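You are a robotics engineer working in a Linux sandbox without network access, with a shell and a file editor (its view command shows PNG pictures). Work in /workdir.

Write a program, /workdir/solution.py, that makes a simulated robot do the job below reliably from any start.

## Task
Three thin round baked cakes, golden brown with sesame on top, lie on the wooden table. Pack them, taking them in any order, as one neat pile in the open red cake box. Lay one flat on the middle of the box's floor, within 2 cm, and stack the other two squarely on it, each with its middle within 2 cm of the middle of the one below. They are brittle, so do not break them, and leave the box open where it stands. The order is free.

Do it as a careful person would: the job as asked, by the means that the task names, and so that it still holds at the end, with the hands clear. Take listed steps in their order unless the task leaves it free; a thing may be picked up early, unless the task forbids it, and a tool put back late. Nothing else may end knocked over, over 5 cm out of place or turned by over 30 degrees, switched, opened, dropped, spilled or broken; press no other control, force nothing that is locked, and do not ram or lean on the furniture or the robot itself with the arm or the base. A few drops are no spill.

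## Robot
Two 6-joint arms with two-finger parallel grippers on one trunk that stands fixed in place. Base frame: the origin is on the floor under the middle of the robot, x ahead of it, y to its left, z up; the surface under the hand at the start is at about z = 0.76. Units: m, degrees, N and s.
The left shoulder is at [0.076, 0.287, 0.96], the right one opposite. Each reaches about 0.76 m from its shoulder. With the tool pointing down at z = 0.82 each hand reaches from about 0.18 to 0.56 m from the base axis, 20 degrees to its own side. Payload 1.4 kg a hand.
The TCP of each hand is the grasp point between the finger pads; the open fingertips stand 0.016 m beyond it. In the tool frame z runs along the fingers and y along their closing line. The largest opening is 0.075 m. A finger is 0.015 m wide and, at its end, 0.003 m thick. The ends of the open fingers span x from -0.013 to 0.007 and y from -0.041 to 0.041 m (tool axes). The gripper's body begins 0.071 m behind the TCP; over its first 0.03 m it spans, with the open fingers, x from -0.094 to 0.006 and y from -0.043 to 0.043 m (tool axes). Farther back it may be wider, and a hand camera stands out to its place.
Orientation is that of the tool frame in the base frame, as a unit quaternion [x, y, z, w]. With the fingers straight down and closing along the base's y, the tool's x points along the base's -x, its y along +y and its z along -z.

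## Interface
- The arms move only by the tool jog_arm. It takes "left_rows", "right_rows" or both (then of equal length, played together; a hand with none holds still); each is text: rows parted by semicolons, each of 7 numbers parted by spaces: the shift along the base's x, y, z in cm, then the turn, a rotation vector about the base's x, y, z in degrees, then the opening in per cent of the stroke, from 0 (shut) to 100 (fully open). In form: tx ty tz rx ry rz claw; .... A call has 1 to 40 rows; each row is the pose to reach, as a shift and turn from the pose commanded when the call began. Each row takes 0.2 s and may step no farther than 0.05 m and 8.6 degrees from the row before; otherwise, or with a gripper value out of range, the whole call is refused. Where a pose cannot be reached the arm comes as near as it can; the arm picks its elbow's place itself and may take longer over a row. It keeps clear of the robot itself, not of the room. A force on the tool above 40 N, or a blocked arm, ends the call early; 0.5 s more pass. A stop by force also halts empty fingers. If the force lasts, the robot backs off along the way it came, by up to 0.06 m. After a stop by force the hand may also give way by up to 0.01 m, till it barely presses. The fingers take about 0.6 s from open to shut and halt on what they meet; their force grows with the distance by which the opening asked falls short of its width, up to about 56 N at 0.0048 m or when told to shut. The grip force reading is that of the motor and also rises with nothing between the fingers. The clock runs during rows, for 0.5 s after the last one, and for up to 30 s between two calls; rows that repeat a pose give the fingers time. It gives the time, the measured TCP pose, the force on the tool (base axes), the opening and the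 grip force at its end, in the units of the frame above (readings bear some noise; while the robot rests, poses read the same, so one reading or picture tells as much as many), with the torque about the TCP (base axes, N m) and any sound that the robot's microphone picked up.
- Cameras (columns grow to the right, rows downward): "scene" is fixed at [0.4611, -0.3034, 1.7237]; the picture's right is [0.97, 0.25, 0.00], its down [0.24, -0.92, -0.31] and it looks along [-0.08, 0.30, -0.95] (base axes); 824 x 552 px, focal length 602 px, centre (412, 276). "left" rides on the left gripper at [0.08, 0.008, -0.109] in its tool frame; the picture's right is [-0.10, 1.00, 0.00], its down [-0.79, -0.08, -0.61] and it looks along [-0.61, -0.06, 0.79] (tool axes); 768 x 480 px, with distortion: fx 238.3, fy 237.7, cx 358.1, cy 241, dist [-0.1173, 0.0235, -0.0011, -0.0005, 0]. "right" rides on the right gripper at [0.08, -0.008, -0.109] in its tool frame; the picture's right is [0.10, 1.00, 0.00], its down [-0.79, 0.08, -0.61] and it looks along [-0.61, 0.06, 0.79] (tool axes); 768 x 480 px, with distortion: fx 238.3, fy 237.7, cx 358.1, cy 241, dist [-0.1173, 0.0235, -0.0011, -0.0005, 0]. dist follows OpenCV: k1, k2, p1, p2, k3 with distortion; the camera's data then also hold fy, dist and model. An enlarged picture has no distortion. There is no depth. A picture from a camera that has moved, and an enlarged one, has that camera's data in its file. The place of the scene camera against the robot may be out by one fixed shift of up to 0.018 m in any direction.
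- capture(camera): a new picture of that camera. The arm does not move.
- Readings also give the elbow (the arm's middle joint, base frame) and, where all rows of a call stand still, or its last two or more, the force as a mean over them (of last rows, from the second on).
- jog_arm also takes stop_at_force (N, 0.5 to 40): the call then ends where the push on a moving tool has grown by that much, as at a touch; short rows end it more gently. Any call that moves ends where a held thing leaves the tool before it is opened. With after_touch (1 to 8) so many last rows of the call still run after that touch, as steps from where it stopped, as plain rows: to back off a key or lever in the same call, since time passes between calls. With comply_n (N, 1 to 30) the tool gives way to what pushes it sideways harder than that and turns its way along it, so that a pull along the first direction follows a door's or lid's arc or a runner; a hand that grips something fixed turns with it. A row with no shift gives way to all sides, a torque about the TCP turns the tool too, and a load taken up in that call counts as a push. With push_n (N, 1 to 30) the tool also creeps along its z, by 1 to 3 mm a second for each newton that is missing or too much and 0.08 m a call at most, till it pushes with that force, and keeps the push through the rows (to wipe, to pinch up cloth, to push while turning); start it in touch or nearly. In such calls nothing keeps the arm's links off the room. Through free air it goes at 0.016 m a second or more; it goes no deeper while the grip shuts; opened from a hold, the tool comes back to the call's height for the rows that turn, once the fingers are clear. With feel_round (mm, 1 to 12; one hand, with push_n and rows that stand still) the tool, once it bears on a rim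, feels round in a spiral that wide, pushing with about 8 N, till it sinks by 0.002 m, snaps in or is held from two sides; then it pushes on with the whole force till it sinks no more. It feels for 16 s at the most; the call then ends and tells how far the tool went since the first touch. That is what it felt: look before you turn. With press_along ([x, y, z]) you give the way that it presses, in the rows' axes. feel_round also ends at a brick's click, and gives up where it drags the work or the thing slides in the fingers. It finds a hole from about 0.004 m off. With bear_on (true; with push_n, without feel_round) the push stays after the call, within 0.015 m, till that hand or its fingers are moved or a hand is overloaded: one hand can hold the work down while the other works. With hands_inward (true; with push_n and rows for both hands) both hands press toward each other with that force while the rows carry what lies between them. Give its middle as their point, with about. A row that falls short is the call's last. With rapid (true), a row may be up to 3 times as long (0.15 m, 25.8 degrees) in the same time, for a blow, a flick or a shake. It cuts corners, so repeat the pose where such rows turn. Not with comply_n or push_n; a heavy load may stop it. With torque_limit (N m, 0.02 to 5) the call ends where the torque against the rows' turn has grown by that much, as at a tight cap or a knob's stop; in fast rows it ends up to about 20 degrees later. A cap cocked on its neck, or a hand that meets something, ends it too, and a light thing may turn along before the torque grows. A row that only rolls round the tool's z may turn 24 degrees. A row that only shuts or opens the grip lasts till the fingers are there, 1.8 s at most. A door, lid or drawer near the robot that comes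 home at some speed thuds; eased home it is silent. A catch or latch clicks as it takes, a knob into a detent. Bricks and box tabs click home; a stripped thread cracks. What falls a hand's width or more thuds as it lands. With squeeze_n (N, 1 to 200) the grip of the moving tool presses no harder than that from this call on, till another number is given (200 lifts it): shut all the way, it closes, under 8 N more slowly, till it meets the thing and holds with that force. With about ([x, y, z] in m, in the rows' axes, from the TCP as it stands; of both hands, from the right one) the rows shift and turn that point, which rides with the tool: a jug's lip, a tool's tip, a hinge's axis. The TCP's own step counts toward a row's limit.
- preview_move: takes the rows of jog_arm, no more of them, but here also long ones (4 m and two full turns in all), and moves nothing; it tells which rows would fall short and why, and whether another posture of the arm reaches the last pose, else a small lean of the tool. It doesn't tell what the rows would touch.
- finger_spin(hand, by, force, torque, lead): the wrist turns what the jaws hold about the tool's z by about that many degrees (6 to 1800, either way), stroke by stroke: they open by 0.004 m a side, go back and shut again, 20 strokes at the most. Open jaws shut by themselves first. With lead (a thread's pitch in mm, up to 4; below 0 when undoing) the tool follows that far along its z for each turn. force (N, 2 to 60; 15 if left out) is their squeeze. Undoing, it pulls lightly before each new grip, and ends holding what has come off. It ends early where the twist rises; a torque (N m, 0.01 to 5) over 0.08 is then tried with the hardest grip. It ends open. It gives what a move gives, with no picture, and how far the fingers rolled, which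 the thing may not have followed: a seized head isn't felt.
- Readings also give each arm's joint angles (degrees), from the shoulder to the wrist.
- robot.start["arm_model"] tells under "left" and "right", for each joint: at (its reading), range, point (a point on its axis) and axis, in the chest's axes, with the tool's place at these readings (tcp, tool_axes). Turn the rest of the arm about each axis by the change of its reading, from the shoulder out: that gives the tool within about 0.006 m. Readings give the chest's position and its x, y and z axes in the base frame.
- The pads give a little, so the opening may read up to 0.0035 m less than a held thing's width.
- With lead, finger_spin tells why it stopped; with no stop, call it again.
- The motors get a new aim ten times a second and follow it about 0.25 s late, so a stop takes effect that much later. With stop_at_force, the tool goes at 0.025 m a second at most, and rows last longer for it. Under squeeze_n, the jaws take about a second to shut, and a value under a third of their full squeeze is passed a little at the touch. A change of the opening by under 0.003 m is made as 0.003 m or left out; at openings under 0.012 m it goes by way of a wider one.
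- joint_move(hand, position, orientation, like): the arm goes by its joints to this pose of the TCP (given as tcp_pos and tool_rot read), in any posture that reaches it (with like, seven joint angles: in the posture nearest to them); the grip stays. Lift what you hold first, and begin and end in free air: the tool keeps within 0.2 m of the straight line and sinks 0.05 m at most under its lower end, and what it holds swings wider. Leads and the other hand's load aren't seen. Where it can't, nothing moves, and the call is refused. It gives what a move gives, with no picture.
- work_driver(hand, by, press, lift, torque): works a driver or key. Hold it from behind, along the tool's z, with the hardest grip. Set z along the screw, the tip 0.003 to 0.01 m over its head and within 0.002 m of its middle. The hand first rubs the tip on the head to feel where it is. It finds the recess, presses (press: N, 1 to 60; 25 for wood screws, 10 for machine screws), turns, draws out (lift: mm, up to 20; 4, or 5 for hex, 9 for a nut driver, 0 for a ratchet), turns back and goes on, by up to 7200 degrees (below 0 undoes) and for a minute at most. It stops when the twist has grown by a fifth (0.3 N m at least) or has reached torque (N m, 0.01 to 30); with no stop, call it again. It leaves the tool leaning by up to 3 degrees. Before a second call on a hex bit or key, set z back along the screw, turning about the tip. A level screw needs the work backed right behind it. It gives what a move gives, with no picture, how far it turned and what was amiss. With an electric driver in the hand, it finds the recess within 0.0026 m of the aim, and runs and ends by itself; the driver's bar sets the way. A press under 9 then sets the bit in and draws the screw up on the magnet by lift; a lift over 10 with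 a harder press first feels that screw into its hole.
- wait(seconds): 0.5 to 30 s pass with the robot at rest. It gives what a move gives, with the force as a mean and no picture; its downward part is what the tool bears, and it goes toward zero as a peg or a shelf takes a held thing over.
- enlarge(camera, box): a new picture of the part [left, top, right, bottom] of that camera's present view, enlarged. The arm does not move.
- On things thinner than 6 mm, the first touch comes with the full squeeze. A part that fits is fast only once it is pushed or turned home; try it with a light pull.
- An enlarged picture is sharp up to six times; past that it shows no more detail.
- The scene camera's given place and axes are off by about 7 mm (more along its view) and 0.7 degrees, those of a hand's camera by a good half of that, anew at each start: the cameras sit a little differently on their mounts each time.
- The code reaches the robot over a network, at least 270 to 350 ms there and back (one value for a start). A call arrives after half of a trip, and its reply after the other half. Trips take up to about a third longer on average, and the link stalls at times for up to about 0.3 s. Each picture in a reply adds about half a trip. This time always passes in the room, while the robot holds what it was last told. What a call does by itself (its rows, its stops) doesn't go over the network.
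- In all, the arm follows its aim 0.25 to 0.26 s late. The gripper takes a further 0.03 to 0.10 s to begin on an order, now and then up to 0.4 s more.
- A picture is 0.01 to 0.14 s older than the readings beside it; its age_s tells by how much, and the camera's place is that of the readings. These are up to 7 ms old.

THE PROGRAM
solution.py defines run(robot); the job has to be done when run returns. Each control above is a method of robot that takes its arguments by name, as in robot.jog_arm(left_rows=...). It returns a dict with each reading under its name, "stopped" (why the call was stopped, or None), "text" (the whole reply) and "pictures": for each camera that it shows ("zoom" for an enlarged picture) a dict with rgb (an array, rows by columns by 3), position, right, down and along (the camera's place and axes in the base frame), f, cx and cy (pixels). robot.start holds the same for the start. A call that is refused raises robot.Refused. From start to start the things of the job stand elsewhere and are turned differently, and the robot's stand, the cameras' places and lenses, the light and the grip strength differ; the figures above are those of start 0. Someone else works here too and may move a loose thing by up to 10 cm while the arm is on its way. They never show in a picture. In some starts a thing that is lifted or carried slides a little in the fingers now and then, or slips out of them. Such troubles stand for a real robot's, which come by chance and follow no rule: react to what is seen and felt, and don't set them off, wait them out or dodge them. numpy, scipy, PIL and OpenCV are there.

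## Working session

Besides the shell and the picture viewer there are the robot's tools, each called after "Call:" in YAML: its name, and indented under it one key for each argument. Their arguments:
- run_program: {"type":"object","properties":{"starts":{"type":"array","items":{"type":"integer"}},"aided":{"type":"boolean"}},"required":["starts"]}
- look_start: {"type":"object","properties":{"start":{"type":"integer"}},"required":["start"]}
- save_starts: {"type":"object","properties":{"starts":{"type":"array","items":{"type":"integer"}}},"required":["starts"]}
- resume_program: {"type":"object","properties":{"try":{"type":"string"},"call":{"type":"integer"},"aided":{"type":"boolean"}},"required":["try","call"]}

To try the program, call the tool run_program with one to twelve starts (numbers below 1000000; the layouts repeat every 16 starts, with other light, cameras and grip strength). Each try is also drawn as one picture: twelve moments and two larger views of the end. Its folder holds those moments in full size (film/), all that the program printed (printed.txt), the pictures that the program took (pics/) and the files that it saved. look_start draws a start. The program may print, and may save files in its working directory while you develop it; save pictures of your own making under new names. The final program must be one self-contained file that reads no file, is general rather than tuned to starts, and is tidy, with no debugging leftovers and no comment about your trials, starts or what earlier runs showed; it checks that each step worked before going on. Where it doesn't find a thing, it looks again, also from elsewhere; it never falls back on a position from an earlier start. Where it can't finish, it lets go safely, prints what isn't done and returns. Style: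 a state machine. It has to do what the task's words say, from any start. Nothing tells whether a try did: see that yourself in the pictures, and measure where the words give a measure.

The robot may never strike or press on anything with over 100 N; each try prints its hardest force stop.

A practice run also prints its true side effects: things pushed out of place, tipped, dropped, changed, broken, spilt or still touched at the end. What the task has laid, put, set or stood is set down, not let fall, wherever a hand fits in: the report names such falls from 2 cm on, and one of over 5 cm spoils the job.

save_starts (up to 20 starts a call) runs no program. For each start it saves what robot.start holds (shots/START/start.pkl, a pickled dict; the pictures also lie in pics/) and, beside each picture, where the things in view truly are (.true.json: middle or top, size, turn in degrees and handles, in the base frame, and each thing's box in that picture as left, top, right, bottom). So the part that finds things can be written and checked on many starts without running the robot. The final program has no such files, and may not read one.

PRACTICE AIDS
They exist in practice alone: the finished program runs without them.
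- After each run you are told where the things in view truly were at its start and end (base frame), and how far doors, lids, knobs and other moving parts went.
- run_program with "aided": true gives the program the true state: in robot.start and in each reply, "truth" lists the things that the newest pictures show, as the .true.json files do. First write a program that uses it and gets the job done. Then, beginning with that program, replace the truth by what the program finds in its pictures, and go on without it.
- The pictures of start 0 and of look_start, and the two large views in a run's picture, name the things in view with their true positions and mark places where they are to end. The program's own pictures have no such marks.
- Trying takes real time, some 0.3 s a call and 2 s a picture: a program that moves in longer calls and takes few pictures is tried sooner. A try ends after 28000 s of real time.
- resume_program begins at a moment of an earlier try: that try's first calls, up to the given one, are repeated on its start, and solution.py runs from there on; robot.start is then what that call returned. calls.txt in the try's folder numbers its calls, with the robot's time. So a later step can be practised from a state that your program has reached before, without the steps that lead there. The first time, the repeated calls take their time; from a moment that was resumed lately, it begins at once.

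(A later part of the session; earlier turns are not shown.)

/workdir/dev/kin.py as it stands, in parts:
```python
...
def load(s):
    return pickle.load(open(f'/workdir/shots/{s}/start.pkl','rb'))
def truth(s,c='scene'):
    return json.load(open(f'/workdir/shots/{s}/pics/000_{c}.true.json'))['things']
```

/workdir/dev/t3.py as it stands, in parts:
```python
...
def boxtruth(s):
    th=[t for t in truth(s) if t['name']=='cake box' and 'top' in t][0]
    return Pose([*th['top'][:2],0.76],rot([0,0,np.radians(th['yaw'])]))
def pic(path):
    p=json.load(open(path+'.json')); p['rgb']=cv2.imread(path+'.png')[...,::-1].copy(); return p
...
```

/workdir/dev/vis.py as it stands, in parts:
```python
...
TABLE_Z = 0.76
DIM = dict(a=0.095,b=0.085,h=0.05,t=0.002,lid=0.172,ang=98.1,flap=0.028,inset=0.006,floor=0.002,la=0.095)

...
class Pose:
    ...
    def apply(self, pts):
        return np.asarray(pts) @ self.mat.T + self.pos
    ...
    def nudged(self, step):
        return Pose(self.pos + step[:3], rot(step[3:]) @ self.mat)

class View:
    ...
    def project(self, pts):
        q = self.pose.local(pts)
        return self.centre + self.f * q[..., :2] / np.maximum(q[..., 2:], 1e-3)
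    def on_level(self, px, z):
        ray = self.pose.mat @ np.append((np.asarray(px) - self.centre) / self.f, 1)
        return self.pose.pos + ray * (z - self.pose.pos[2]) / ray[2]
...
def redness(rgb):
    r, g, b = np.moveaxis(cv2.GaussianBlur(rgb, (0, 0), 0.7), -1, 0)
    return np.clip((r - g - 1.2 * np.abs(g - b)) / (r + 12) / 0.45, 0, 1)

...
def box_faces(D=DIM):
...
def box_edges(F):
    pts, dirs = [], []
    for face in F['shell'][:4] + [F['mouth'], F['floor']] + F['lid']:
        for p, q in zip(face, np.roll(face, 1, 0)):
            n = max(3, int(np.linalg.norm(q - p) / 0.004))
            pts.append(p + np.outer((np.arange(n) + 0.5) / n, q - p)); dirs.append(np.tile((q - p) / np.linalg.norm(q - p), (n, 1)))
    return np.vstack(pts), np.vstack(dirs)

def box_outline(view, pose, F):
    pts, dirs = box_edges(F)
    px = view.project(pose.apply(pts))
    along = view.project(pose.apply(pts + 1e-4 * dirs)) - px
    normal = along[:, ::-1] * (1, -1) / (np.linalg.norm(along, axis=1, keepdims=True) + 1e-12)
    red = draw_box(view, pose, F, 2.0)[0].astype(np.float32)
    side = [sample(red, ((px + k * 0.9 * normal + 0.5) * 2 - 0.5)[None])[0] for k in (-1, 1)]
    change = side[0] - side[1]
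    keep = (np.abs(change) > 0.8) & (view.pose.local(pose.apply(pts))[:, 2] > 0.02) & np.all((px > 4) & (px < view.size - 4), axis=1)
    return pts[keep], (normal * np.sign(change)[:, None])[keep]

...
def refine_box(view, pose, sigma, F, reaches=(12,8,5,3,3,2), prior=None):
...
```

View /workdir/pics/a.png

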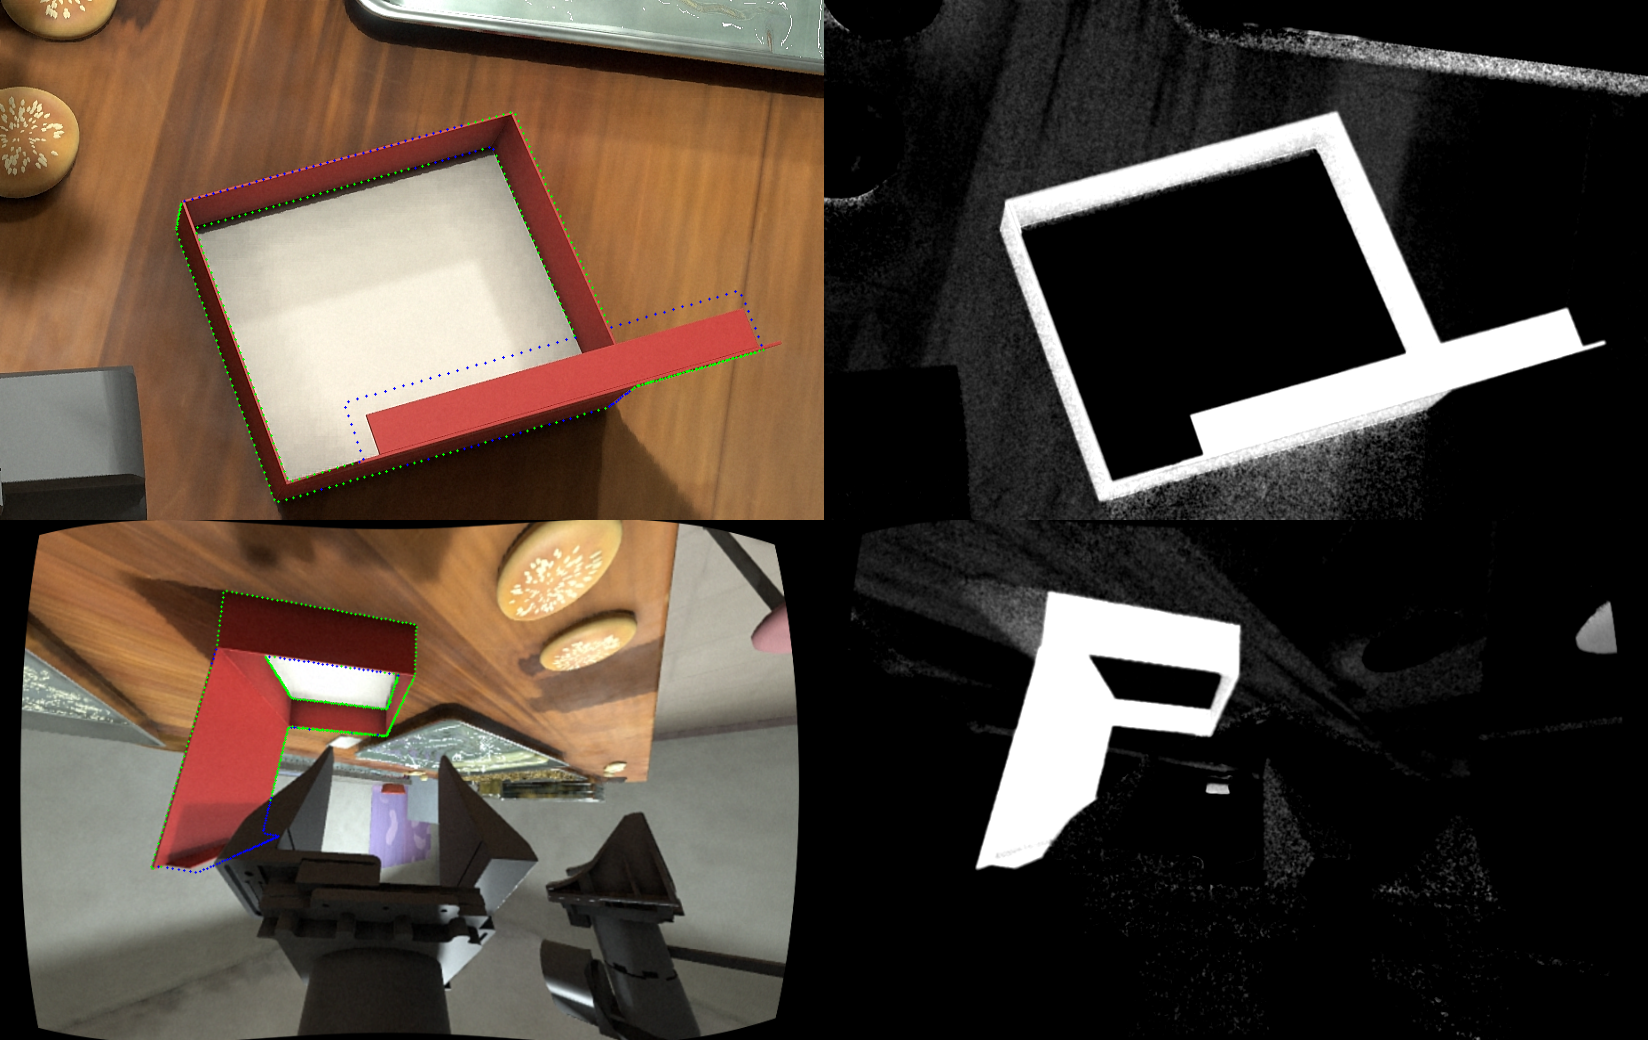

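```bash
cd /workdir/dev; python3 - <<'EOF'
import re
s=open('vis.py').read()
s=s.replace("return np.clip((r - g - 1.2 * np.abs(g - b)) / (r + 12) / 0.45, 0, 1)","return np.clip((r - g - 1.2 * np.abs(g - b)) / (r + 10) / 0.6, 0, 1)")
s=s.replace("n = max(3, int(np.linalg.norm(q - p) / 0.004))","n = 40 if np.linalg.norm(q - p) > 0.1 else 14")
s=s.replace("return pts[keep], (normal * np.sign(change)[:, None])[keep]","box_outline.keep=keep\n    return pts[keep], (normal * np.sign(change)[:, None])[keep]")
s=s.replace("flap=0.028,inset=0.006","flap=0.02,inset=0.012")
open('vis.py','w').write(s)
EOF
cat > t4.py <<'EOF'
from t3 import *
D=dict(DIM); keys=['h','t','lid','ang','flap','inset','floor','la','b']
data=[]
sg1=np.array([.03,.03,.02,.015,.015,.1]); sg2=np.array([.03,.03,.02,.1,.1,.1])
for s in range(16):
    d=load(s); v=View(d['pictures']['scene']); p=boxtruth(s)
    th=[t for t in truth(s) if t['name']=='baked cake'][1]; b=th['box']
    p.pos[:2]+=(v.on_level([(b[0]+b[2])/2,(b[1]+b[3])/2],0.768)-th['centre'])[:2]
    data.append([v,p,sg1,p])
data.append([View(pic('../runs/003_start0/pics/001_zoom')),Pose(boxtruth(0).pos+[0,-.02,0],boxtruth(0).mat),sg1,boxtruth(0)])
for n in ['015_right','007_left','008_right','011_left','009_zoom']:
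    data.append([View(pic('../runs/003_start0/pics/'+n)),boxtruth(0),sg2,boxtruth(0)])
for it in range(5):
    F=box_faces(D); H=np.zeros((len(keys),)*2); g=np.zeros(len(keys)); Q=[]
    for e in data:
        v=e[0]
        e[1],q,(pts,n,res,w)=refine_box(v,e[1],e[2],F,(30,20,12,8,5,3,3,2) if it==0 else (3,2,2),prior=e[3]); Q.append(round(float(q),2))
        keep=box_outline.keep; p=e[1]; base=v.project(p.apply(pts))
        Jp=np.stack([((v.project(p.nudged(d*1e-5).apply(pts))-base)*n).sum(1)/1e-5 for d in np.eye(6)],1)
        Jd=[]
        for k in keys:
            D2=dict(D); D2[k]+=1e-5
            Jd.append(((v.project(p.apply(box_edges(box_faces(D2))[0][keep]))-base)*n).sum(1)/1e-5)
        Jd=np.array(Jd).T; W=w/(1+(res/0.7)**2)
        A=Jp.T@(Jp*W[:,None])+np.diag(4/e[2]**2); B=Jp.T@(Jd*W[:,None])
        H+=Jd.T@(Jd*W[:,None])-B.T@np.linalg.solve(A,B); g+=Jd.T@(W*res)
    st=np.linalg.solve(H+1e-3*np.eye(len(keys)),g)
    for k,x in zip(keys,st): D[k]+=x
    print({k:round(float(v),4) for k,v in D.items()},Q)
for e in data: print(np.round((e[1].pos-e[3].pos)*1000,1),np.round(Rotation.from_matrix(e[1].mat@e[3].mat.T).as_rotvec(degrees=True),1))
EOF
python3 t4.py
```

```text
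{'a': 0.095, 'b': 0.085, 'h': 0.0495, 't': 0.0017, 'lid': 0.1722, 'ang': 98.4736, 'flap': 0.0202, 'inset': 0.0109, 'floor': 0.0028, 'la': 0.0951} [0.93, 0.94, 0.94, 0.92, 0.81, 0.96, 0.85, 0.89, 0.87, 0.88, 0.9, 0.76, 0.93, 0.95, 0.78, 0.86, 0.78, 0.75, 0.22, 0.85, 0.77, 0.18]
{'a': 0.095, 'b': 0.085, 'h': 0.0495, 't': 0.0014, 'lid': 0.1721, 'ang': 98.6428, 'flap': 0.0203, 'inset': 0.01, 'floor': 0.0029, 'la': 0.0952} [0.96, 0.95, 0.95, 0.98, 0.86, 0.96, 0.88, 0.85, 0.88, 0.95, 0.85, 0.76, 0.92, 0.97, 0.79, 0.92, 0.77, 0.8, 0.23, 0.88, 0.77, 0.21]
{'a': 0.095, 'b': 0.0849, 'h': 0.0496, 't': 0.0011, 'lid': 0.1719, 'ang': 98.7492, 'flap': 0.0203, 'inset': 0.0097, 'floor': 0.0026, 'la': 0.0953} [0.96, 0.92, 0.94, 0.97, 0.91, 0.96, 0.91, 0.84, 0.88, 0.98, 0.84, 0.78, 0.92, 0.99, 0.79, 0.92, 0.76, 0.82, 0.23, 0.88, 0.76, 0.21]
{'a': 0.095, 'b': 0.0849, 'h': 0.0496, 't': 0.0009, 'lid': 0.1717, 'ang': 98.8358, 'flap': 0.0203, 'inset': 0.0096, 'floor': 0.0023, 'la': 0.0954} [0.96, 0.92, 0.94, 0.97, 0.91, 0.96, 0.88, 0.84, 0.88, 0.98, 0.84, 0.76, 0.92, 0.99, 0.79, 0.93, 0.75, 0.83, 0.24, 0.88, 0.78, 0.19]
{'a': 0.095, 'b': 0.0849, 'h': 0.0497, 't': 0.0007, 'lid': 0.1714, 'ang': 98.8901, 'flap': 0.0203, 'inset': 0.0095, 'floor': 0.0019, 'la': 0.0955} [0.97, 0.93, 0.93, 0.97, 0.9, 0.94, 0.88, 0.84, 0.88, 1.0, 0.85, 0.75, 0.93, 0.99, 0.79, 0.92, 0.75, 0.81, 0.23, 0.88, 0.78, 0.19]
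[-1.1  7.  -7.7] [-1.  -0.5  0.3]
[ 1.1 -1.5 12.7] [-0.2 -1.   0.4]
[-0.4  2.7 -4.4] [-1.  -0.1  0.6]
[-2.3  6.6 -6.1] [-0.1 -0.5  0.2]
[-2.5  0.7 -8.5] [ 0.2  0.3 -0.3]
[-0.4 -0.6  4.5] [-0.4 -0.1 -0.1]
[-3.   2.5 -0.2] [-0.5  0.5  0.4]
[-3.5 -7.6 -4.8] [ 1.1  0.4 -0.6]
[-0.5  1.3  0.5] [-0.3 -0.2 -0.3]
[-2.  -5.2  8.6] [ 0.1 -0.4 -0.7]
[ 0.1 -2.5 10.4] [-0.3  0.2 -0.5]
[ 3.5 -2.4  7.1] [-0.1  0.2 -0.8]
[ 1.5  1.1 14.2] [ 0.  -1.2  0.3]
[ -0.6   4.1 -15.4] [-0.4  0.  -0.3]
[0.5 0.4 3.8] [ 0.4  0.5 -0.6]
[ 4.5 -7.  18.9] [-0.2 -0.5 -0.5]
[ -1.4 -19.   -8.5] [-0.9 -0.4  0.4]
[ 3.6  0.9 -8.9] [-2.3  0.1  3. ]
[ 14.9 -19.8  -2.6] [10.8 11.   1. ]
[ -1.9  -1.8 -15.2] [-2.6  0.6  2.9]
[  2.3 -10.5  35.6] [ 0.  -6.4 -0.8]
[  9.8   0.6 -26.2] [ 4.1 -5.7  0.2]
```

```bash
cd /workdir/dev; sed -i 's/DIM = dict.*/DIM = dict(a=0.095,b=0.085,h=0.05,t=0.001,lid=0.171,ang=98.5,flap=0.02,inset=0.01,floor=0.0015,la=0.095)/' vis.py; cat > t5.py <<'EOF'
from t3 import *
rows=[]
def feats(rgb):
    f=cv2.GaussianBlur(rgb.astype(np.float32),(0,0),1.0); r,g,b=np.moveaxis(f,-1,0)
    a=np.clip(((g+2)/(r+2)-0.45)/0.45,0,1); c=np.clip(((g-b)/(r-b+3)-0.25)/0.6,0,1); d=np.clip((g-b)/(r+5)/0.6,0,1)
    return np.hstack([rgb]+[np.dstack([x*255]*3).astype(np.uint8) for x in (a,c,d)])
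def crop(rgb,b): return cv2.resize(np.ascontiguousarray(rgb[b[1]:b[3],b[0]:b[2]]),(400,250),interpolation=cv2.INTER_AREA if b[2]-b[0]>400 else cv2.INTER_CUBIC)
rows.append(feats(crop(pic('../runs/003_start0/pics/023_zoom')['rgb'],[140,30,540,280])))
rows.append(feats(crop(pic('../runs/003_start0/pics/009_zoom')['rgb'],[280,0,560,175])))
rows.append(feats(crop(load(9)['pictures']['scene']['rgb'],[300,180,620,420])))
rows.append(feats(crop(load(3)['pictures']['scene']['rgb'],[240,150,640,450])))
cv2.imwrite('../pics/a.png',np.vstack(rows)[...,::-1])
EOF
python3 t5.py
```

```text
(no output)
```

View /workdir/pics/a.png

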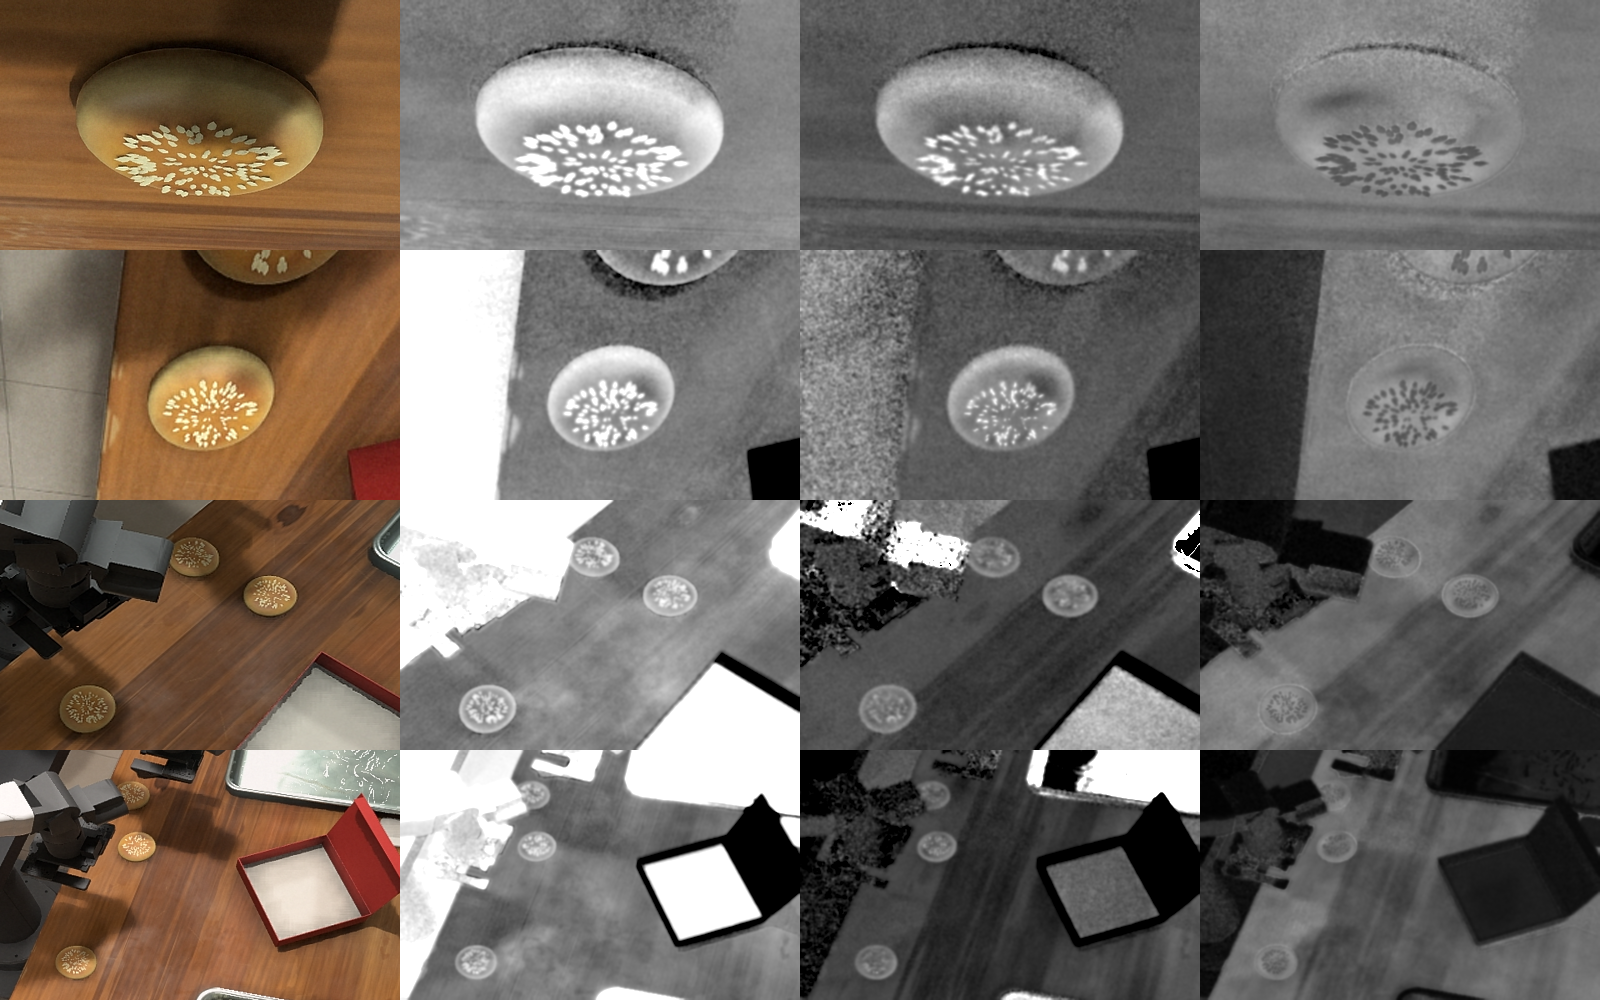

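Call:
save_starts:
  starts: [16,17,18,19,20,21,22,23,24,25,26,27,28,29,30,31,32,33,34,35]

```text
shots/16: start.pkl, pics/000_scene.true.json, pics/000_right.true.json, pics/000_left.true.json
shots/17: start.pkl, pics/000_scene.true.json, pics/000_right.true.json, pics/000_left.true.json
shots/18: start.pkl, pics/000_scene.true.json, pics/000_right.true.json, pics/000_left.true.json
shots/19: start.pkl, pics/000_scene.true.json, pics/000_right.true.json, pics/000_left.true.json
shots/20: start.pkl, pics/000_scene.true.json, pics/000_right.true.json, pics/000_left.true.json
shots/21: start.pkl, pics/000_scene.true.json, pics/000_right.true.json, pics/000_left.true.json
shots/22: start.pkl, pics/000_scene.true.json, pics/000_right.true.json, pics/000_left.true.json
shots/23: start.pkl, pics/000_scene.true.json, pics/000_right.true.json, pics/000_left.true.json
shots/24: start.pkl, pics/000_scene.true.json, pics/000_right.true.json, pics/000_left.true.json
shots/25: start.pkl, pics/000_scene.true.json, pics/000_right.true.json, pics/000_left.true.json
shots/26: start.pkl, pics/000_scene.true.json, pics/000_right.true.json, pics/000_left.true.json
shots/27: start.pkl, pics/000_scene.true.json, pics/000_right.true.json, pics/000_left.true.json
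shots/28: start.pkl, pics/000_scene.true.json, pics/000_right.true.json, pics/000_left.true.json
shots/29: start.pkl, pics/000_scene.true.json, pics/000_right.true.json, pics/000_left.true.json
shots/30: start.pkl, pics/000_scene.true.json, pics/000_right.true.json, pics/000_left.true.json
shots/31: start.pkl, pics/000_scene.true.json, pics/000_right.true.json, pics/000_left.true.json
shots/32: start.pkl, pics/000_scene.true.json, pics/000_right.true.json, pics/000_left.true.json
shots/33: start.pkl, pics/000_scene.true.json, pics/000_right.true.json, pics/000_left.true.json
shots/34: start.pkl, pics/000_scene.true.json, pics/000_right.true.json, pics/000_left.true.json
shots/35: start.pkl, pics/000_scene.true.json, pics/000_right.true.json, pics/000_left.true.json
```

Call:
save_starts:
  starts: [36,37,38,39,40,41,42,43,44,45,46,47,48,49,50,51,52,53,54,55]

```text
shots/36: start.pkl, pics/000_scene.true.json, pics/000_right.true.json, pics/000_left.true.json
shots/37: start.pkl, pics/000_scene.true.json, pics/000_right.true.json, pics/000_left.true.json
shots/38: start.pkl, pics/000_scene.true.json, pics/000_right.true.json, pics/000_left.true.json
shots/39: start.pkl, pics/000_scene.true.json, pics/000_right.true.json, pics/000_left.true.json
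shots/40: start.pkl, pics/000_scene.true.json, pics/000_right.true.json, pics/000_left.true.json
shots/41: start.pkl, pics/000_scene.true.json, pics/000_right.true.json, pics/000_left.true.json
shots/42: start.pkl, pics/000_scene.true.json, pics/000_right.true.json, pics/000_left.true.json
shots/43: start.pkl, pics/000_scene.true.json, pics/000_right.true.json, pics/000_left.true.json
shots/44: start.pkl, pics/000_scene.true.json, pics/000_right.true.json, pics/000_left.true.json
shots/45: start.pkl, pics/000_scene.true.json, pics/000_right.true.json, pics/000_left.true.json
shots/46: start.pkl, pics/000_scene.true.json, pics/000_right.true.json, pics/000_left.true.json
shots/47: start.pkl, pics/000_scene.true.json, pics/000_right.true.json, pics/000_left.true.json
shots/48: start.pkl, pics/000_scene.true.json, pics/000_right.true.json, pics/000_left.true.json
shots/49: start.pkl, pics/000_scene.true.json, pics/000_right.true.json, pics/000_left.true.json
shots/50: start.pkl, pics/000_scene.true.json, pics/000_right.true.json, pics/000_left.true.json
shots/51: start.pkl, pics/000_scene.true.json, pics/000_right.true.json, pics/000_left.true.json
shots/52: start.pkl, pics/000_scene.true.json, pics/000_right.true.json, pics/000_left.true.json
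shots/53: start.pkl, pics/000_scene.true.json, pics/000_right.true.json, pics/000_left.true.json
shots/54: start.pkl, pics/000_scene.true.json, pics/000_right.true.json, pics/000_left.true.json
shots/55: start.pkl, pics/000_scene.true.json, pics/000_right.true.json, pics/000_left.true.json
```

```bash
cd /workdir/dev; cat > p1_vision.py <<'EOF'
import numpy as np
import cv2
from scipy import ndimage, optimize
from scipy.spatial.transform import Rotation

TABLE_Z = 0.76

# The cake: radius against height, from its foot to its crown.
CAKE_R, CAKE_H = 0.034, 0.016
CAKE_PROFILE = np.array([(0.0310, 0.0), (0.0332, 0.002), (0.0340, 0.005), (0.0333, 0.008), (0.0310, 0.011),
                         (0.0265, 0.0137), (0.0190, 0.0157), (0.0100, 0.0168)])

# The box, in its own frame: the origin under its middle, the hinge along the +y wall.
BOX_A, BOX_B, BOX_H, CARD = 0.095, 0.085, 0.05, 0.001
LID_LENGTH, LID_ANGLE, FLAP_LENGTH, FLAP_INSET = 0.171, 98.5, 0.02, 0.01


# ---------------------------------------------------------------- geometry

def rot(vector):
    return Rotation.from_rotvec(vector).as_matrix()


def rot_z(degrees):
    return rot([0, 0, np.radians(degrees)])


def turn_between(a, b):
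    """The rotation vector that turns orientation a into b."""
    return Rotation.from_matrix(b @ a.T).as_rotvec()


def norm(v):
    return np.linalg.norm(v, axis=-1)


class Pose:
    def __init__(self, pos, mat=np.eye(3)):
        self.pos, self.mat = np.array(pos, float), np.array(mat, float)

    def apply(self, points):
        return np.asarray(points) @ self.mat.T + self.pos

    def local(self, points):
        return (np.asarray(points) - self.pos) @ self.mat

    def nudged(self, step):
        return Pose(self.pos + step[:3], rot(step[3:]) @ self.mat)

    def shifted(self, shift):
        return Pose(self.pos + shift, self.mat)

    @property
    def heading(self):
        return np.degrees(np.arctan2(self.mat[1, 0], self.mat[0, 0]))

    @property
    def lean(self):
        return np.degrees(np.arccos(np.clip(self.mat[2, 2], -1, 1)))


def rectangle(a, b, z):
    return np.array([[-a, -b, z], [a, -b, z], [a, b, z], [-a, b, z]])


def box_faces():
    foot, rim = rectangle(BOX_A, BOX_B, 0), rectangle(BOX_A, BOX_B, BOX_H)
    walls = [np.array([foot[i - 1], foot[i], rim[i], rim[i - 1]]) for i in range(4)]
    c, s = np.cos(np.radians(LID_ANGLE)), np.sin(np.radians(LID_ANGLE))
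    hinge = np.array([0, BOX_B, BOX_H])
    top = hinge + LID_LENGTH * np.array([0, -c, s])
    tip = top + FLAP_LENGTH * np.array([0, -s, -c])
    wide, narrow = np.array([BOX_A, 0, 0]), np.array([BOX_A - FLAP_INSET, 0, 0])
    lid = np.array([hinge - wide, hinge + wide, top + wide, top - wide])
    flap = np.array([top - narrow, top + narrow, tip + narrow, tip - narrow])
    return walls, [lid, flap]


WALLS, LID = box_faces()
MOUTH = rectangle(BOX_A - CARD, BOX_B - CARD, BOX_H)
FLOOR = rectangle(BOX_A - CARD, BOX_B - CARD, CARD)
CAKE_MESH = np.array([(r * np.cos(a), r * np.sin(a), z) for r, z in CAKE_PROFILE
                      for a in np.linspace(0, 2 * np.pi, 72, endpoint=False)])


# ---------------------------------------------------------------- pictures

class View:
    """A picture without distortion, with its camera."""

    def __init__(self, picture):
        axes = np.array([picture["right"], picture["down"], picture["along"]]).T
        self.pose = Pose(picture["position"], Rotation.from_matrix(axes).as_matrix())
        self.f = picture["f"]
        self.centre = np.array([picture["cx"], picture["cy"]]) - 0.5
        rgb = picture["rgb"]
        if picture.get("dist") is not None:
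            lens = np.array([[self.f, 0, self.centre[0]], [0, picture["fy"], self.centre[1]], [0, 0, 1]])
            self.centre = self.centre + (40, 20)
            flat = np.array([[self.f, 0, self.centre[0]], [0, self.f, self.centre[1]], [0, 0, 1]])
            maps = cv2.initUndistortRectifyMap(lens, np.array(picture["dist"], float), None, flat,
                                               (rgb.shape[1] + 80, rgb.shape[0] + 40), cv2.CV_32FC1)
            rgb = cv2.remap(rgb, *maps, cv2.INTER_LINEAR)
        self.rgb = rgb.astype(np.float32)
        self.size = np.array(rgb.shape[1::-1])
        r, g, b = np.moveaxis(cv2.GaussianBlur(self.rgb, (0, 0), 0.8), -1, 0)
        self.red = np.clip((r - g - 1.2 * np.abs(g - b)) / (r + 10) / 0.6, 0, 1)
        self.gold = np.clip((g - 0.55 * b) / (r + 4), 0.35, 0.7)
        self.warm = (r - b) / (r + 10)
        self.light = np.maximum(r, g)

    def project(self, points):
        q = self.pose.local(points)
        return self.centre + self.f * q[..., :2] / np.maximum(q[..., 2:], 1e-3)

    def shows(self, points, border=4):
        px = self.project(points)
        return (self.pose.local(points)[..., 2] > 0.02) & np.all((px > border) & (px < self.size - border), axis=-1)

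    def on_level(self, px, z):
        ray = self.pose.mat @ np.append((np.asarray(px) - self.centre) / self.f, 1)
        return self.pose.pos + ray * (z - self.pose.pos[2]) / ray[2]

    def fill(self, faces, scale):
        """A mask of these flat faces, at this scale of the picture."""
        mask = np.zeros((self.size[::-1] * scale).astype(int), np.uint8)
        for face in faces:
            depth = self.pose.local(face)[:, 2] - 0.012
            kept = []
            for i in range(len(face)):
                if depth[i - 1] * depth[i] < 0:
                    kept.append(face[i] + (face[i - 1] - face[i]) * depth[i] / (depth[i] - depth[i - 1]))
                if depth[i] >= 0:
                    kept.append(face[i])
            if len(kept) > 2:
                px = (self.project(np.array(kept)) + 0.5) * scale - 0.5
                cv2.fillConvexPoly(mask, np.round(px * 16).astype(np.int32), 1, shift=4)
        return mask


def sample(image, px):
    px = np.asarray(px, np.float32)
    flat = px.reshape(-1, px.shape[-2], 2)
    values = cv2.remap(image, flat[..., 0], flat[..., 1], cv2.INTER_LINEAR)
    return values.reshape(px.shape[:-1] + image.shape[2:])


def find_steps(image, px, normal, reach, width):
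    """Along each outward normal: how far off the strongest fall of the image lies, and its height."""
    offsets = np.arange(-reach - width, reach + width + 0.01, 0.5)
    k = int(round(2 * width))
    profile = sample(image, px[:, None] + offsets[:, None] * normal[:, None])
    fall = ndimage.correlate1d(profile, np.r_[np.ones(k), 0, -np.ones(k)] / k, axis=1)[:, k:-k]
    offsets = offsets[k:-k]
    best = np.argmax(fall * (1 - 0.3 * (offsets / reach) ** 2), axis=1).clip(1, len(offsets) - 2)
    a, b, c = (fall[np.arange(len(px)), best + d] for d in (-1, 0, 1))
    return offsets[best] + 0.5 * np.clip(0.5 * (c - a) / np.maximum(2 * b - a - c, 1e-6), -1, 1), b


def fit_outline(view, pose, prior, spread, outline, image, least, reaches, grain=1.0):
    """Move a model until its outline lies on the edges of the image. Gives the pose and the share that fits."""
    share = 0.0
    for reach in reaches:
        points, normal = outline(view, pose)
        if len(points) < 20:
            return pose, 0.0
        px = view.project(pose.apply(points))
        shift, height = find_steps(image, px, normal, np.ceil(reach * grain), np.ceil(2 * grain))
        weight = np.clip(height / least - 0.5, 0, 1)
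        slope = np.stack([((view.project(pose.nudged(d * 1e-5).apply(points)) - px) * normal).sum(1) / 1e-5
                          for d in np.eye(6)], 1)
        away = np.r_[pose.pos - prior.pos, turn_between(prior.mat, pose.mat)]
        scale, step = grain * max(0.6, reach / 4), np.zeros(6)
        for _ in range(5):
            w = weight / (1 + ((shift - slope @ step) / scale) ** 2) / (3 * scale) ** 2
            step = np.linalg.solve(slope.T @ (slope * w[:, None]) + np.diag(spread ** -2.0),
                                   slope.T @ (w * shift) - away / spread ** 2)
        pose = pose.nudged(step)
        share = np.mean((weight > 0.3) & (np.abs(shift - slope @ step) < 1.3 * grain))
        fit_outline.last = (points, normal, shift - slope @ step, weight)
    return pose, share


# ---------------------------------------------------------------- the box

def draw_box(view, pose, scale):
    """Masks of the box's red card and of its white floor."""
    def fill(faces):
        return view.fill([pose.apply(face) for face in faces], scale)
    lid = fill(LID)
    floor = fill([MOUTH]) & fill([FLOOR]) & ~lid & (pose.local(view.pose.pos)[2] > BOX_H)
    return (fill(WALLS + [MOUTH]) | lid) & ~floor, floor


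def box_outline(view, pose):
    """Model points where red meets something else, with the normals that lead out of the red."""
    points, ahead = [], []
    for face in WALLS + LID + [MOUTH, FLOOR]:
        for p, q in zip(face, np.roll(face, 1, 0)):
            share = (np.arange(0.002, norm(q - p), 0.004) / norm(q - p))[:, None]
            points.append(p + share * (q - p))
            ahead.append(p + (share + 0.001) * (q - p))
    points = np.vstack(points)
    px = view.project(pose.apply(points))
    along = view.project(pose.apply(np.vstack(ahead))) - px
    normal = along[:, ::-1] * (1, -1) / (norm(along)[:, None] + 1e-12)
    red = draw_box(view, pose, 2)[0].astype(np.float32)
    fall = sample(red, 2 * (px - 0.9 * normal) + 0.5) - sample(red, 2 * (px + 0.9 * normal) + 0.5)
    keep = (np.abs(fall) > 0.8) & view.shows(pose.apply(points))
    return points[keep], (normal * np.sign(fall)[:, None])[keep]


def box_overlap(view, scale):
    """A function that tells how well a pose of the box covers the red of the picture."""
    size = tuple((view.size * scale).astype(int).tolist())
    red = cv2.resize(np.clip((view.red - 0.45) * 4, 0, 1), size, interpolation=cv2.INTER_AREA)
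    dark = cv2.resize(((view.light < 50) & (view.warm < 0.3)).astype(np.float32), size, interpolation=cv2.INTER_AREA)

    def overlap(pose):
        mask = draw_box(view, pose, scale)[0] > 0
        hit = red[mask].sum()
        return hit / (red.sum() + mask.sum() - dark[mask].sum() - hit + 1)
    return overlap


def settle_box(view, start, prior, spread, overlap):
    def cost(x):
        return -overlap(start.nudged(x * spread)) + 0.002 * x @ x
    simplex = np.vstack([np.zeros(6), 0.6 * np.eye(6)])
    x = optimize.minimize(cost, np.zeros(6), method="Nelder-Mead",
                          options=dict(initial_simplex=simplex, maxfev=220, xatol=0.02, fatol=0.002)).x
    return fit_outline(view, start.nudged(x * spread), prior, spread, box_outline, view.red, 0.25,
                       (14, 10, 7, 5, 3, 3, 2, 2))


def find_box(view):
    """The box in a picture from above, or None."""
    blobs, count = ndimage.label(cv2.dilate((view.red > 0.75).astype(np.uint8), np.ones((5, 5), np.uint8)))
    if count == 0:
        return None
    largest = np.argmax(np.bincount(blobs.ravel())[1:]) + 1
    hull = cv2.convexHull(np.argwhere(blobs == largest)[:, ::-1].astype(np.int32))
    if cv2.contourArea(hull) < 1500:
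        return None
    moments = cv2.moments(hull)
    seen = np.array([moments["m10"], moments["m01"]]) / moments["m00"]
    overlap, tries = box_overlap(view, 0.5), []
    for heading in range(0, 360, 10):
        pose = Pose(view.on_level(seen, TABLE_Z), rot_z(heading))
        for _ in range(2):
            corners = view.project(pose.apply(np.vstack(WALLS + LID))).astype(np.float32)
            moments = cv2.moments(cv2.convexHull(corners))
            drawn = np.array([moments["m10"], moments["m01"]]) / moments["m00"]
            pose = Pose(view.on_level(view.project(pose.pos) + seen - drawn, TABLE_Z), pose.mat)
        tries.append((overlap(pose), heading, pose))
    spread = np.array([0.02, 0.02, 0.015, 0.012, 0.012, 0.15])
    fits = [settle_box(view, pose, pose, spread, overlap) for _, _, pose in sorted(tries, reverse=True)[:3]]
    pose, share = max(fits, key=lambda fit: fit[1] + overlap(fit[0]))
    find_box.last = share, overlap(pose)
    return pose if share > 0.55 else None


# ---------------------------------------------------------------- the cakes

def cake_outline(view, pose):
    px = view.project(pose.apply(CAKE_MESH))
    hull = cv2.convexHull(px.astype(np.float32), returnPoints=False)[:, 0]
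    hull = np.append(hull, hull[0])
    way = np.r_[0, np.cumsum(norm(np.diff(px[hull], axis=0)))]
    at = np.linspace(0, way[-1], 120, endpoint=False)
    points = np.stack([np.interp(at, way, CAKE_MESH[hull, i]) for i in range(3)], 1)
    ring = view.project(pose.apply(points))
    along = np.roll(ring, -1, 0) - np.roll(ring, 1, 0)
    normal = along[:, ::-1] * (1, -1) / (norm(along)[:, None] + 1e-12)
    normal *= np.sign(np.sum(normal * (ring - ring.mean(0))))
    keep = view.shows(pose.apply(points))
    return points[keep], normal[keep]


def fit_cake(view, pose, spread, reaches=(10, 7, 5, 3, 2, 2)):
    width = 2 * CAKE_R * view.f / max(view.pose.local(pose.pos)[2], 0.05)
    grain = max(0.6, width / 140)
    return fit_outline(view, pose, pose, spread, cake_outline, view.gold, 0.03, reaches, grain)


def sesame(view, pose):
    """How speckled the top of a cake at this pose is, and how warm the colour of its rim."""
    grid = np.mgrid[-0.02:0.0201:0.001, -0.02:0.0201:0.001].transpose(1, 2, 0)
    top = np.dstack([grid, np.full(grid.shape[:2], CAKE_H)])
    blue = np.log(sample(view.rgb, view.project(pose.apply(top)))[..., 2] + 15)
    speckle = cv2.GaussianBlur(blue, (0, 0), 0.7) - cv2.GaussianBlur(blue, (0, 0), 3)
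    angle = np.linspace(0, 2 * np.pi, 36, endpoint=False)
    rim = np.stack([0.029 * np.cos(angle), 0.029 * np.sin(angle), np.full(36, 0.012)], 1)
    return np.mean(np.abs(speckle[norm(grid) < 0.02])), np.percentile(sample(view.warm, view.project(pose.apply(rim))), 30)


def find_cakes(view, z, middle, half, spread, most=8):
    """The cakes that lie at about this level within a window of the table, the clearest first."""
    step = 0.002
    grid = np.mgrid[-half[0]:half[0]:step, -half[1]:half[1]:step].transpose(1, 2, 0) + middle[:2]
    points = np.dstack([grid, np.full(grid.shape[:2], z + 0.008)])
    px = view.project(points)
    gold = np.where(view.shows(points), sample(view.gold, px), 0.4).astype(np.float32)
    gold = np.where(sample(view.warm, px) > 0.2, gold, np.minimum(gold, 0.42))
    radius = norm(np.mgrid[-25:26, -25:26].transpose(1, 2, 0)) * step
    inner, outer = (radius > 0.02) & (radius < 0.033), (radius > 0.037) & (radius < 0.048)
    score = cv2.filter2D(gold, -1, (inner / inner.sum() - outer / outer.sum()).astype(np.float32))
    peaks = np.argwhere((score == ndimage.maximum_filter(score, 15)) & (score > 0.015))
    found = []
    for i, j in sorted(peaks.tolist(), key=lambda p: -score[p[0], p[1]])[:most]:
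        pose, share = fit_cake(view, Pose([*grid[i, j], z]), spread)
        speckle, warm = sesame(view, pose)
        find_cakes.log.append((pose, share, speckle, warm, score[i, j]))
        if share > 0.55 and speckle > 0.04 and warm > 0.3 and all(norm(pose.pos - p.pos) > 0.02 for p, _ in found):
            found.append((pose, share))
    return [pose for pose, _ in sorted(found, key=lambda fit: -fit[1])]


find_cakes.log = []
EOF
cat > t6.py <<'EOF'
from kin import load,truth
from p1_vision import *
import time
T=[];Fp=[]
for s in range(56):
    d=load(s); v=View(d['pictures']['scene']); t0=time.time()
    b=find_box(v); tr=truth(s); th=[t for t in tr if t['name']=='cake box' and 'top' in t][0]
    t1=time.time()
    if b is None: print(s,'NO BOX',find_box.last); continue
    find_cakes.log.clear()
    cs=find_cakes(v,b.pos[2],np.array([0.55,0]),(0.35,0.6),np.array([.01,.01,.002,.01,.01,.01]),most=12)
    off=b.pos[:2]-th['top'][:2]
    tc=np.array([t['centre'][:2] for t in tr if t['name']=='baked cake'])
    er=[np.round(1000*norm(tc+off-c.pos[:2]).min()).item() for c in cs]
    for p,*r in find_cakes.log: (T if norm(tc+off-p.pos[:2]).min()<0.015 else Fp).append([s]+r)
    print(s,np.round(off*1000),round((b.pos[2]-.76)*1000),round((b.heading-th['yaw']+180)%360-180,1),np.round(find_box.last,2),er,end=' | ' if s%2==0 else '\n')
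T=np.array(T);Fp=np.array(Fp); np.set_printoptions(precision=3,suppress=True)
print(len(T),np.percentile(T[:,1:],[0,3,10,50,100],axis=0)); print(np.percentile(Fp[:,1:],[0,50,90,99,100],axis=0))
print(Fp[np.argsort(-Fp[:,1])[:8]]); print(T[np.argsort(T[:,1])[:8]]); print(t1-t0,time.time()-t1)
EOF
python3 t6.py; python3 -c "
from kin import *
for s in [0,16,32,48,7,23,39,55]: print(s,[ (t.get('centre') or t.get('top'))[:2] for t in truth(s)][:4], load(s)['pictures']['scene']['position'])
"
```

```text
0 [ -1. -20.] -7 0.3 [0.97 0.8 ] [3.0, 4.0] | 1 [ 21. -12.] 13 0.3 [0.91 0.76] []
2 [1. 5.] -3 0.5 [0.95 0.88] [] | 3 [-20.  12.] -3 0.3 [0.98 0.9 ] []
4 NO BOX (np.float64(0.37360890302066774), np.float64(0.21098761913791214))
5 [-20.  -8.] 6 0.0 [0.96 0.86] []
6 [10.  0.] 2 0.5 [0.9  0.74] [7.0] | 7 NO BOX (np.float64(0.05909797822706065), np.float64(0.14108163280710548))
8 [-4.  2.] 2 -0.2 [0.88 0.76] [] | 9 [17.  7.] 9 -0.6 [0.98 0.91] [5.0, 1.0]
10 [17.  2.] 10 -0.4 [0.84 0.87] [] | 11 [-21.  -3.] 10 -0.9 [0.79 0.87] []
12 NO BOX (np.float64(0.31226053639846746), np.float64(0.20932081851726841))
13 [-12.  -5.] -14 -0.3 [0.99 0.9 ] []
14 [-16.  -0.] 6 -0.9 [0.82 0.85] [] | 15 NO BOX (np.float64(0.17543859649122806), np.float64(0.5639459970496384))
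16 [ 2. 26.] -13 0.8 [0.84 0.76] [] | 17 [13. 24.] -13 -0.5 [0.88 0.87] [8.0, 8.0]
18 NO BOX (np.float64(0.1729106628242075), np.float64(0.11008217150119373))
19 NO BOX (np.float64(0.3886363636363636), np.float64(0.6449575798701521))
20 [  0. -16.] -5 0.3 [0.86 0.86] [] | 21 NO BOX (np.float64(0.0873015873015873), np.float64(0.13699017099716904))
22 [-8. 10.] 12 0.7 [0.93 0.91] [3.0] | 23 NO BOX (np.float64(0.055800293685756244), np.float64(0.15061156704629555))
24 [-7.  6.] 1 0.2 [0.83 0.9 ] [] | 25 [-20. -15.] -11 -0.5 [1.   0.92] []
26 NO BOX (np.float64(0.18475073313782991), np.float64(0.16130082060400727))
27 [-24.  -4.] 6 -0.9 [0.99 0.87] []
28 NO BOX (np.float64(0.12004662004662005), np.float64(0.10869642421938958))
29 [-1.  9.] 4 0.1 [0.91 0.89] []
30 [ 2. -4.] -13 0.6 [0.56 0.7 ] [] | 31 NO BOX (np.float64(0.10485436893203884), np.float64(0.37144894570416365))
32 NO BOX (np.float64(0.3001949317738791), np.float64(0.22835531245771706))
33 [1. 2.] 6 1.2 [0.94 0.85] []
34 NO BOX (np.float64(0.15447154471544716), np.float64(0.2449935900721781))
35 [-16.  24.] 0 -0.7 [0.94 0.86] []
36 [ 8. 12.] 16 -1.2 [0.84 0.87] [8.0] | 37 [ 3. -7.] 1 -1.2 [0.97 0.88] []
38 [-15.   2.] 5 0.2 [0.93 0.76] [2.0] | 39 [1. 6.] 3 0.5 [0.98 0.86] []
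40 NO BOX (np.float64(0.3150984682713348), np.float64(0.6531213660352578))
41 NO BOX (np.float64(0.07276507276507277), np.float64(0.1618838424858597))
42 [14.  3.] -4 0.7 [0.9  0.83] [] | 43 [27. 20.] 4 -0.8 [0.98 0.9 ] []
44 [-8. -4.] 4 -0.2 [0.97 0.91] [2.0] | 45 [ -5. -29.] -8 -0.3 [0.96 0.79] []
46 [-15.  11.] 3 0.4 [0.94 0.82] [] | 47 [14. -6.] 4 0.0 [0.92 0.83] []
48 [-14.   7.] 6 0.9 [0.85 0.81] [] | 49 [ -2. -12.] 0 -0.6 [0.83 0.85] []
50 [27. 12.] -4 0.2 [0.96 0.82] [] | 51 [  4. -11.] -5 0.1 [0.96 0.88] []
52 [ -4. -10.] 3 -0.1 [0.83 0.88] [] | 53 NO BOX (np.float64(0.23968565815324164), np.float64(0.5503821299153351))
54 [10. 14.] 8 -0.6 [0.85 0.9 ] [4.0] | 55 NO BOX (np.float64(0.0941336971350614), np.float64(0.11070795924816774))
117 [[ 0.308  0.04  -0.007  0.032]
 [ 0.358  0.077  0.132  0.035]
 [ 0.392  0.09   0.398  0.052]
 [ 0.492  0.125  0.497  0.071]
 [ 0.658  0.176  0.596  0.102]]
[[ 0.     0.003 -0.08   0.016]
 [ 0.183  0.015  0.185  0.029]
 [ 0.233  0.067  0.573  0.042]
 [ 0.362  0.153  0.605  0.068]
 [ 0.529  0.196  0.622  0.097]]
[[49.     0.529  0.164  0.     0.028]
 [42.     0.375  0.032  0.099  0.025]
 [20.     0.367  0.098  0.     0.022]
 [ 9.     0.367  0.03   0.186  0.031]
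 [36.     0.358  0.091 -0.029  0.016]
 [30.     0.353  0.108  0.     0.026]
 [47.     0.348  0.057  0.163  0.043]
 [13.     0.333  0.022  0.203  0.028]]
[[38.     0.308  0.116  0.009  0.032]
 [ 2.     0.317  0.112  0.528  0.083]
 [49.     0.317  0.154  0.283  0.033]
 [39.     0.358  0.14   0.456  0.054]
 [35.     0.358  0.123  0.573  0.063]
 [10.     0.367  0.093  0.524  0.088]
 [20.     0.375  0.082  0.497  0.093]
 [ 8.     0.383  0.117  0.104  0.035]]
0.3123617172241211 0.002026081085205078
0 [[0.354, 0.189], [0.581, 0.028], [0.357, 0.083], [0.359, -0.318]] [ 0.4611 -0.3034  1.7237]
16 [[0.354, 0.189], [0.581, 0.028], [0.357, 0.083], [0.359, -0.318]] [ 0.2045 -0.3216  2.0656]
32 [[0.354, 0.189], [0.581, 0.028], [0.357, 0.083], [0.359, -0.318]] [ 0.2459 -0.3005  1.7113]
48 [[0.354, 0.189], [0.581, 0.028], [0.357, 0.083], [0.359, -0.318]] [ 0.2857 -0.2328  1.7354]
7 [[0.354, 0.097], [0.707, 0.018], [0.328, -0.035], [0.374, -0.135]] [ 0.5928 -0.0418  1.7503]
23 [[0.354, 0.097], [0.707, 0.018], [0.328, -0.035], [0.374, -0.135]] [ 0.5931 -0.0223  1.7489]
39 [[0.354, 0.097], [0.707, 0.018], [0.328, -0.035], [0.374, -0.135]] [0.6154 0.0682 1.7375]
55 [[0.354, 0.097], [0.707, 0.018], [0.328, -0.035], [0.374, -0.135]] [ 0.6817 -0.2077  1.707 ]
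```

```bash
cd /workdir/dev; cat > t7.py <<'EOF'
from kin import load,truth
from p1_vision import *
import sys
rows=[]
for s in map(int,sys.argv[1:]):
    v=View(load(s)['pictures']['scene'])
    g=lambda x:np.dstack([np.clip(x*255,0,255)]*3)
    rows.append(cv2.resize(np.hstack([v.rgb,g(v.red),g((v.gold-.35)/.35)]).astype(np.uint8),None,fx=.6,fy=.6,interpolation=cv2.INTER_AREA))
cv2.imwrite('../pics/a.png',np.vstack(rows)[...,::-1])
EOF
python3 t7.py 7 18 15 23
```

```text
(no output)
```

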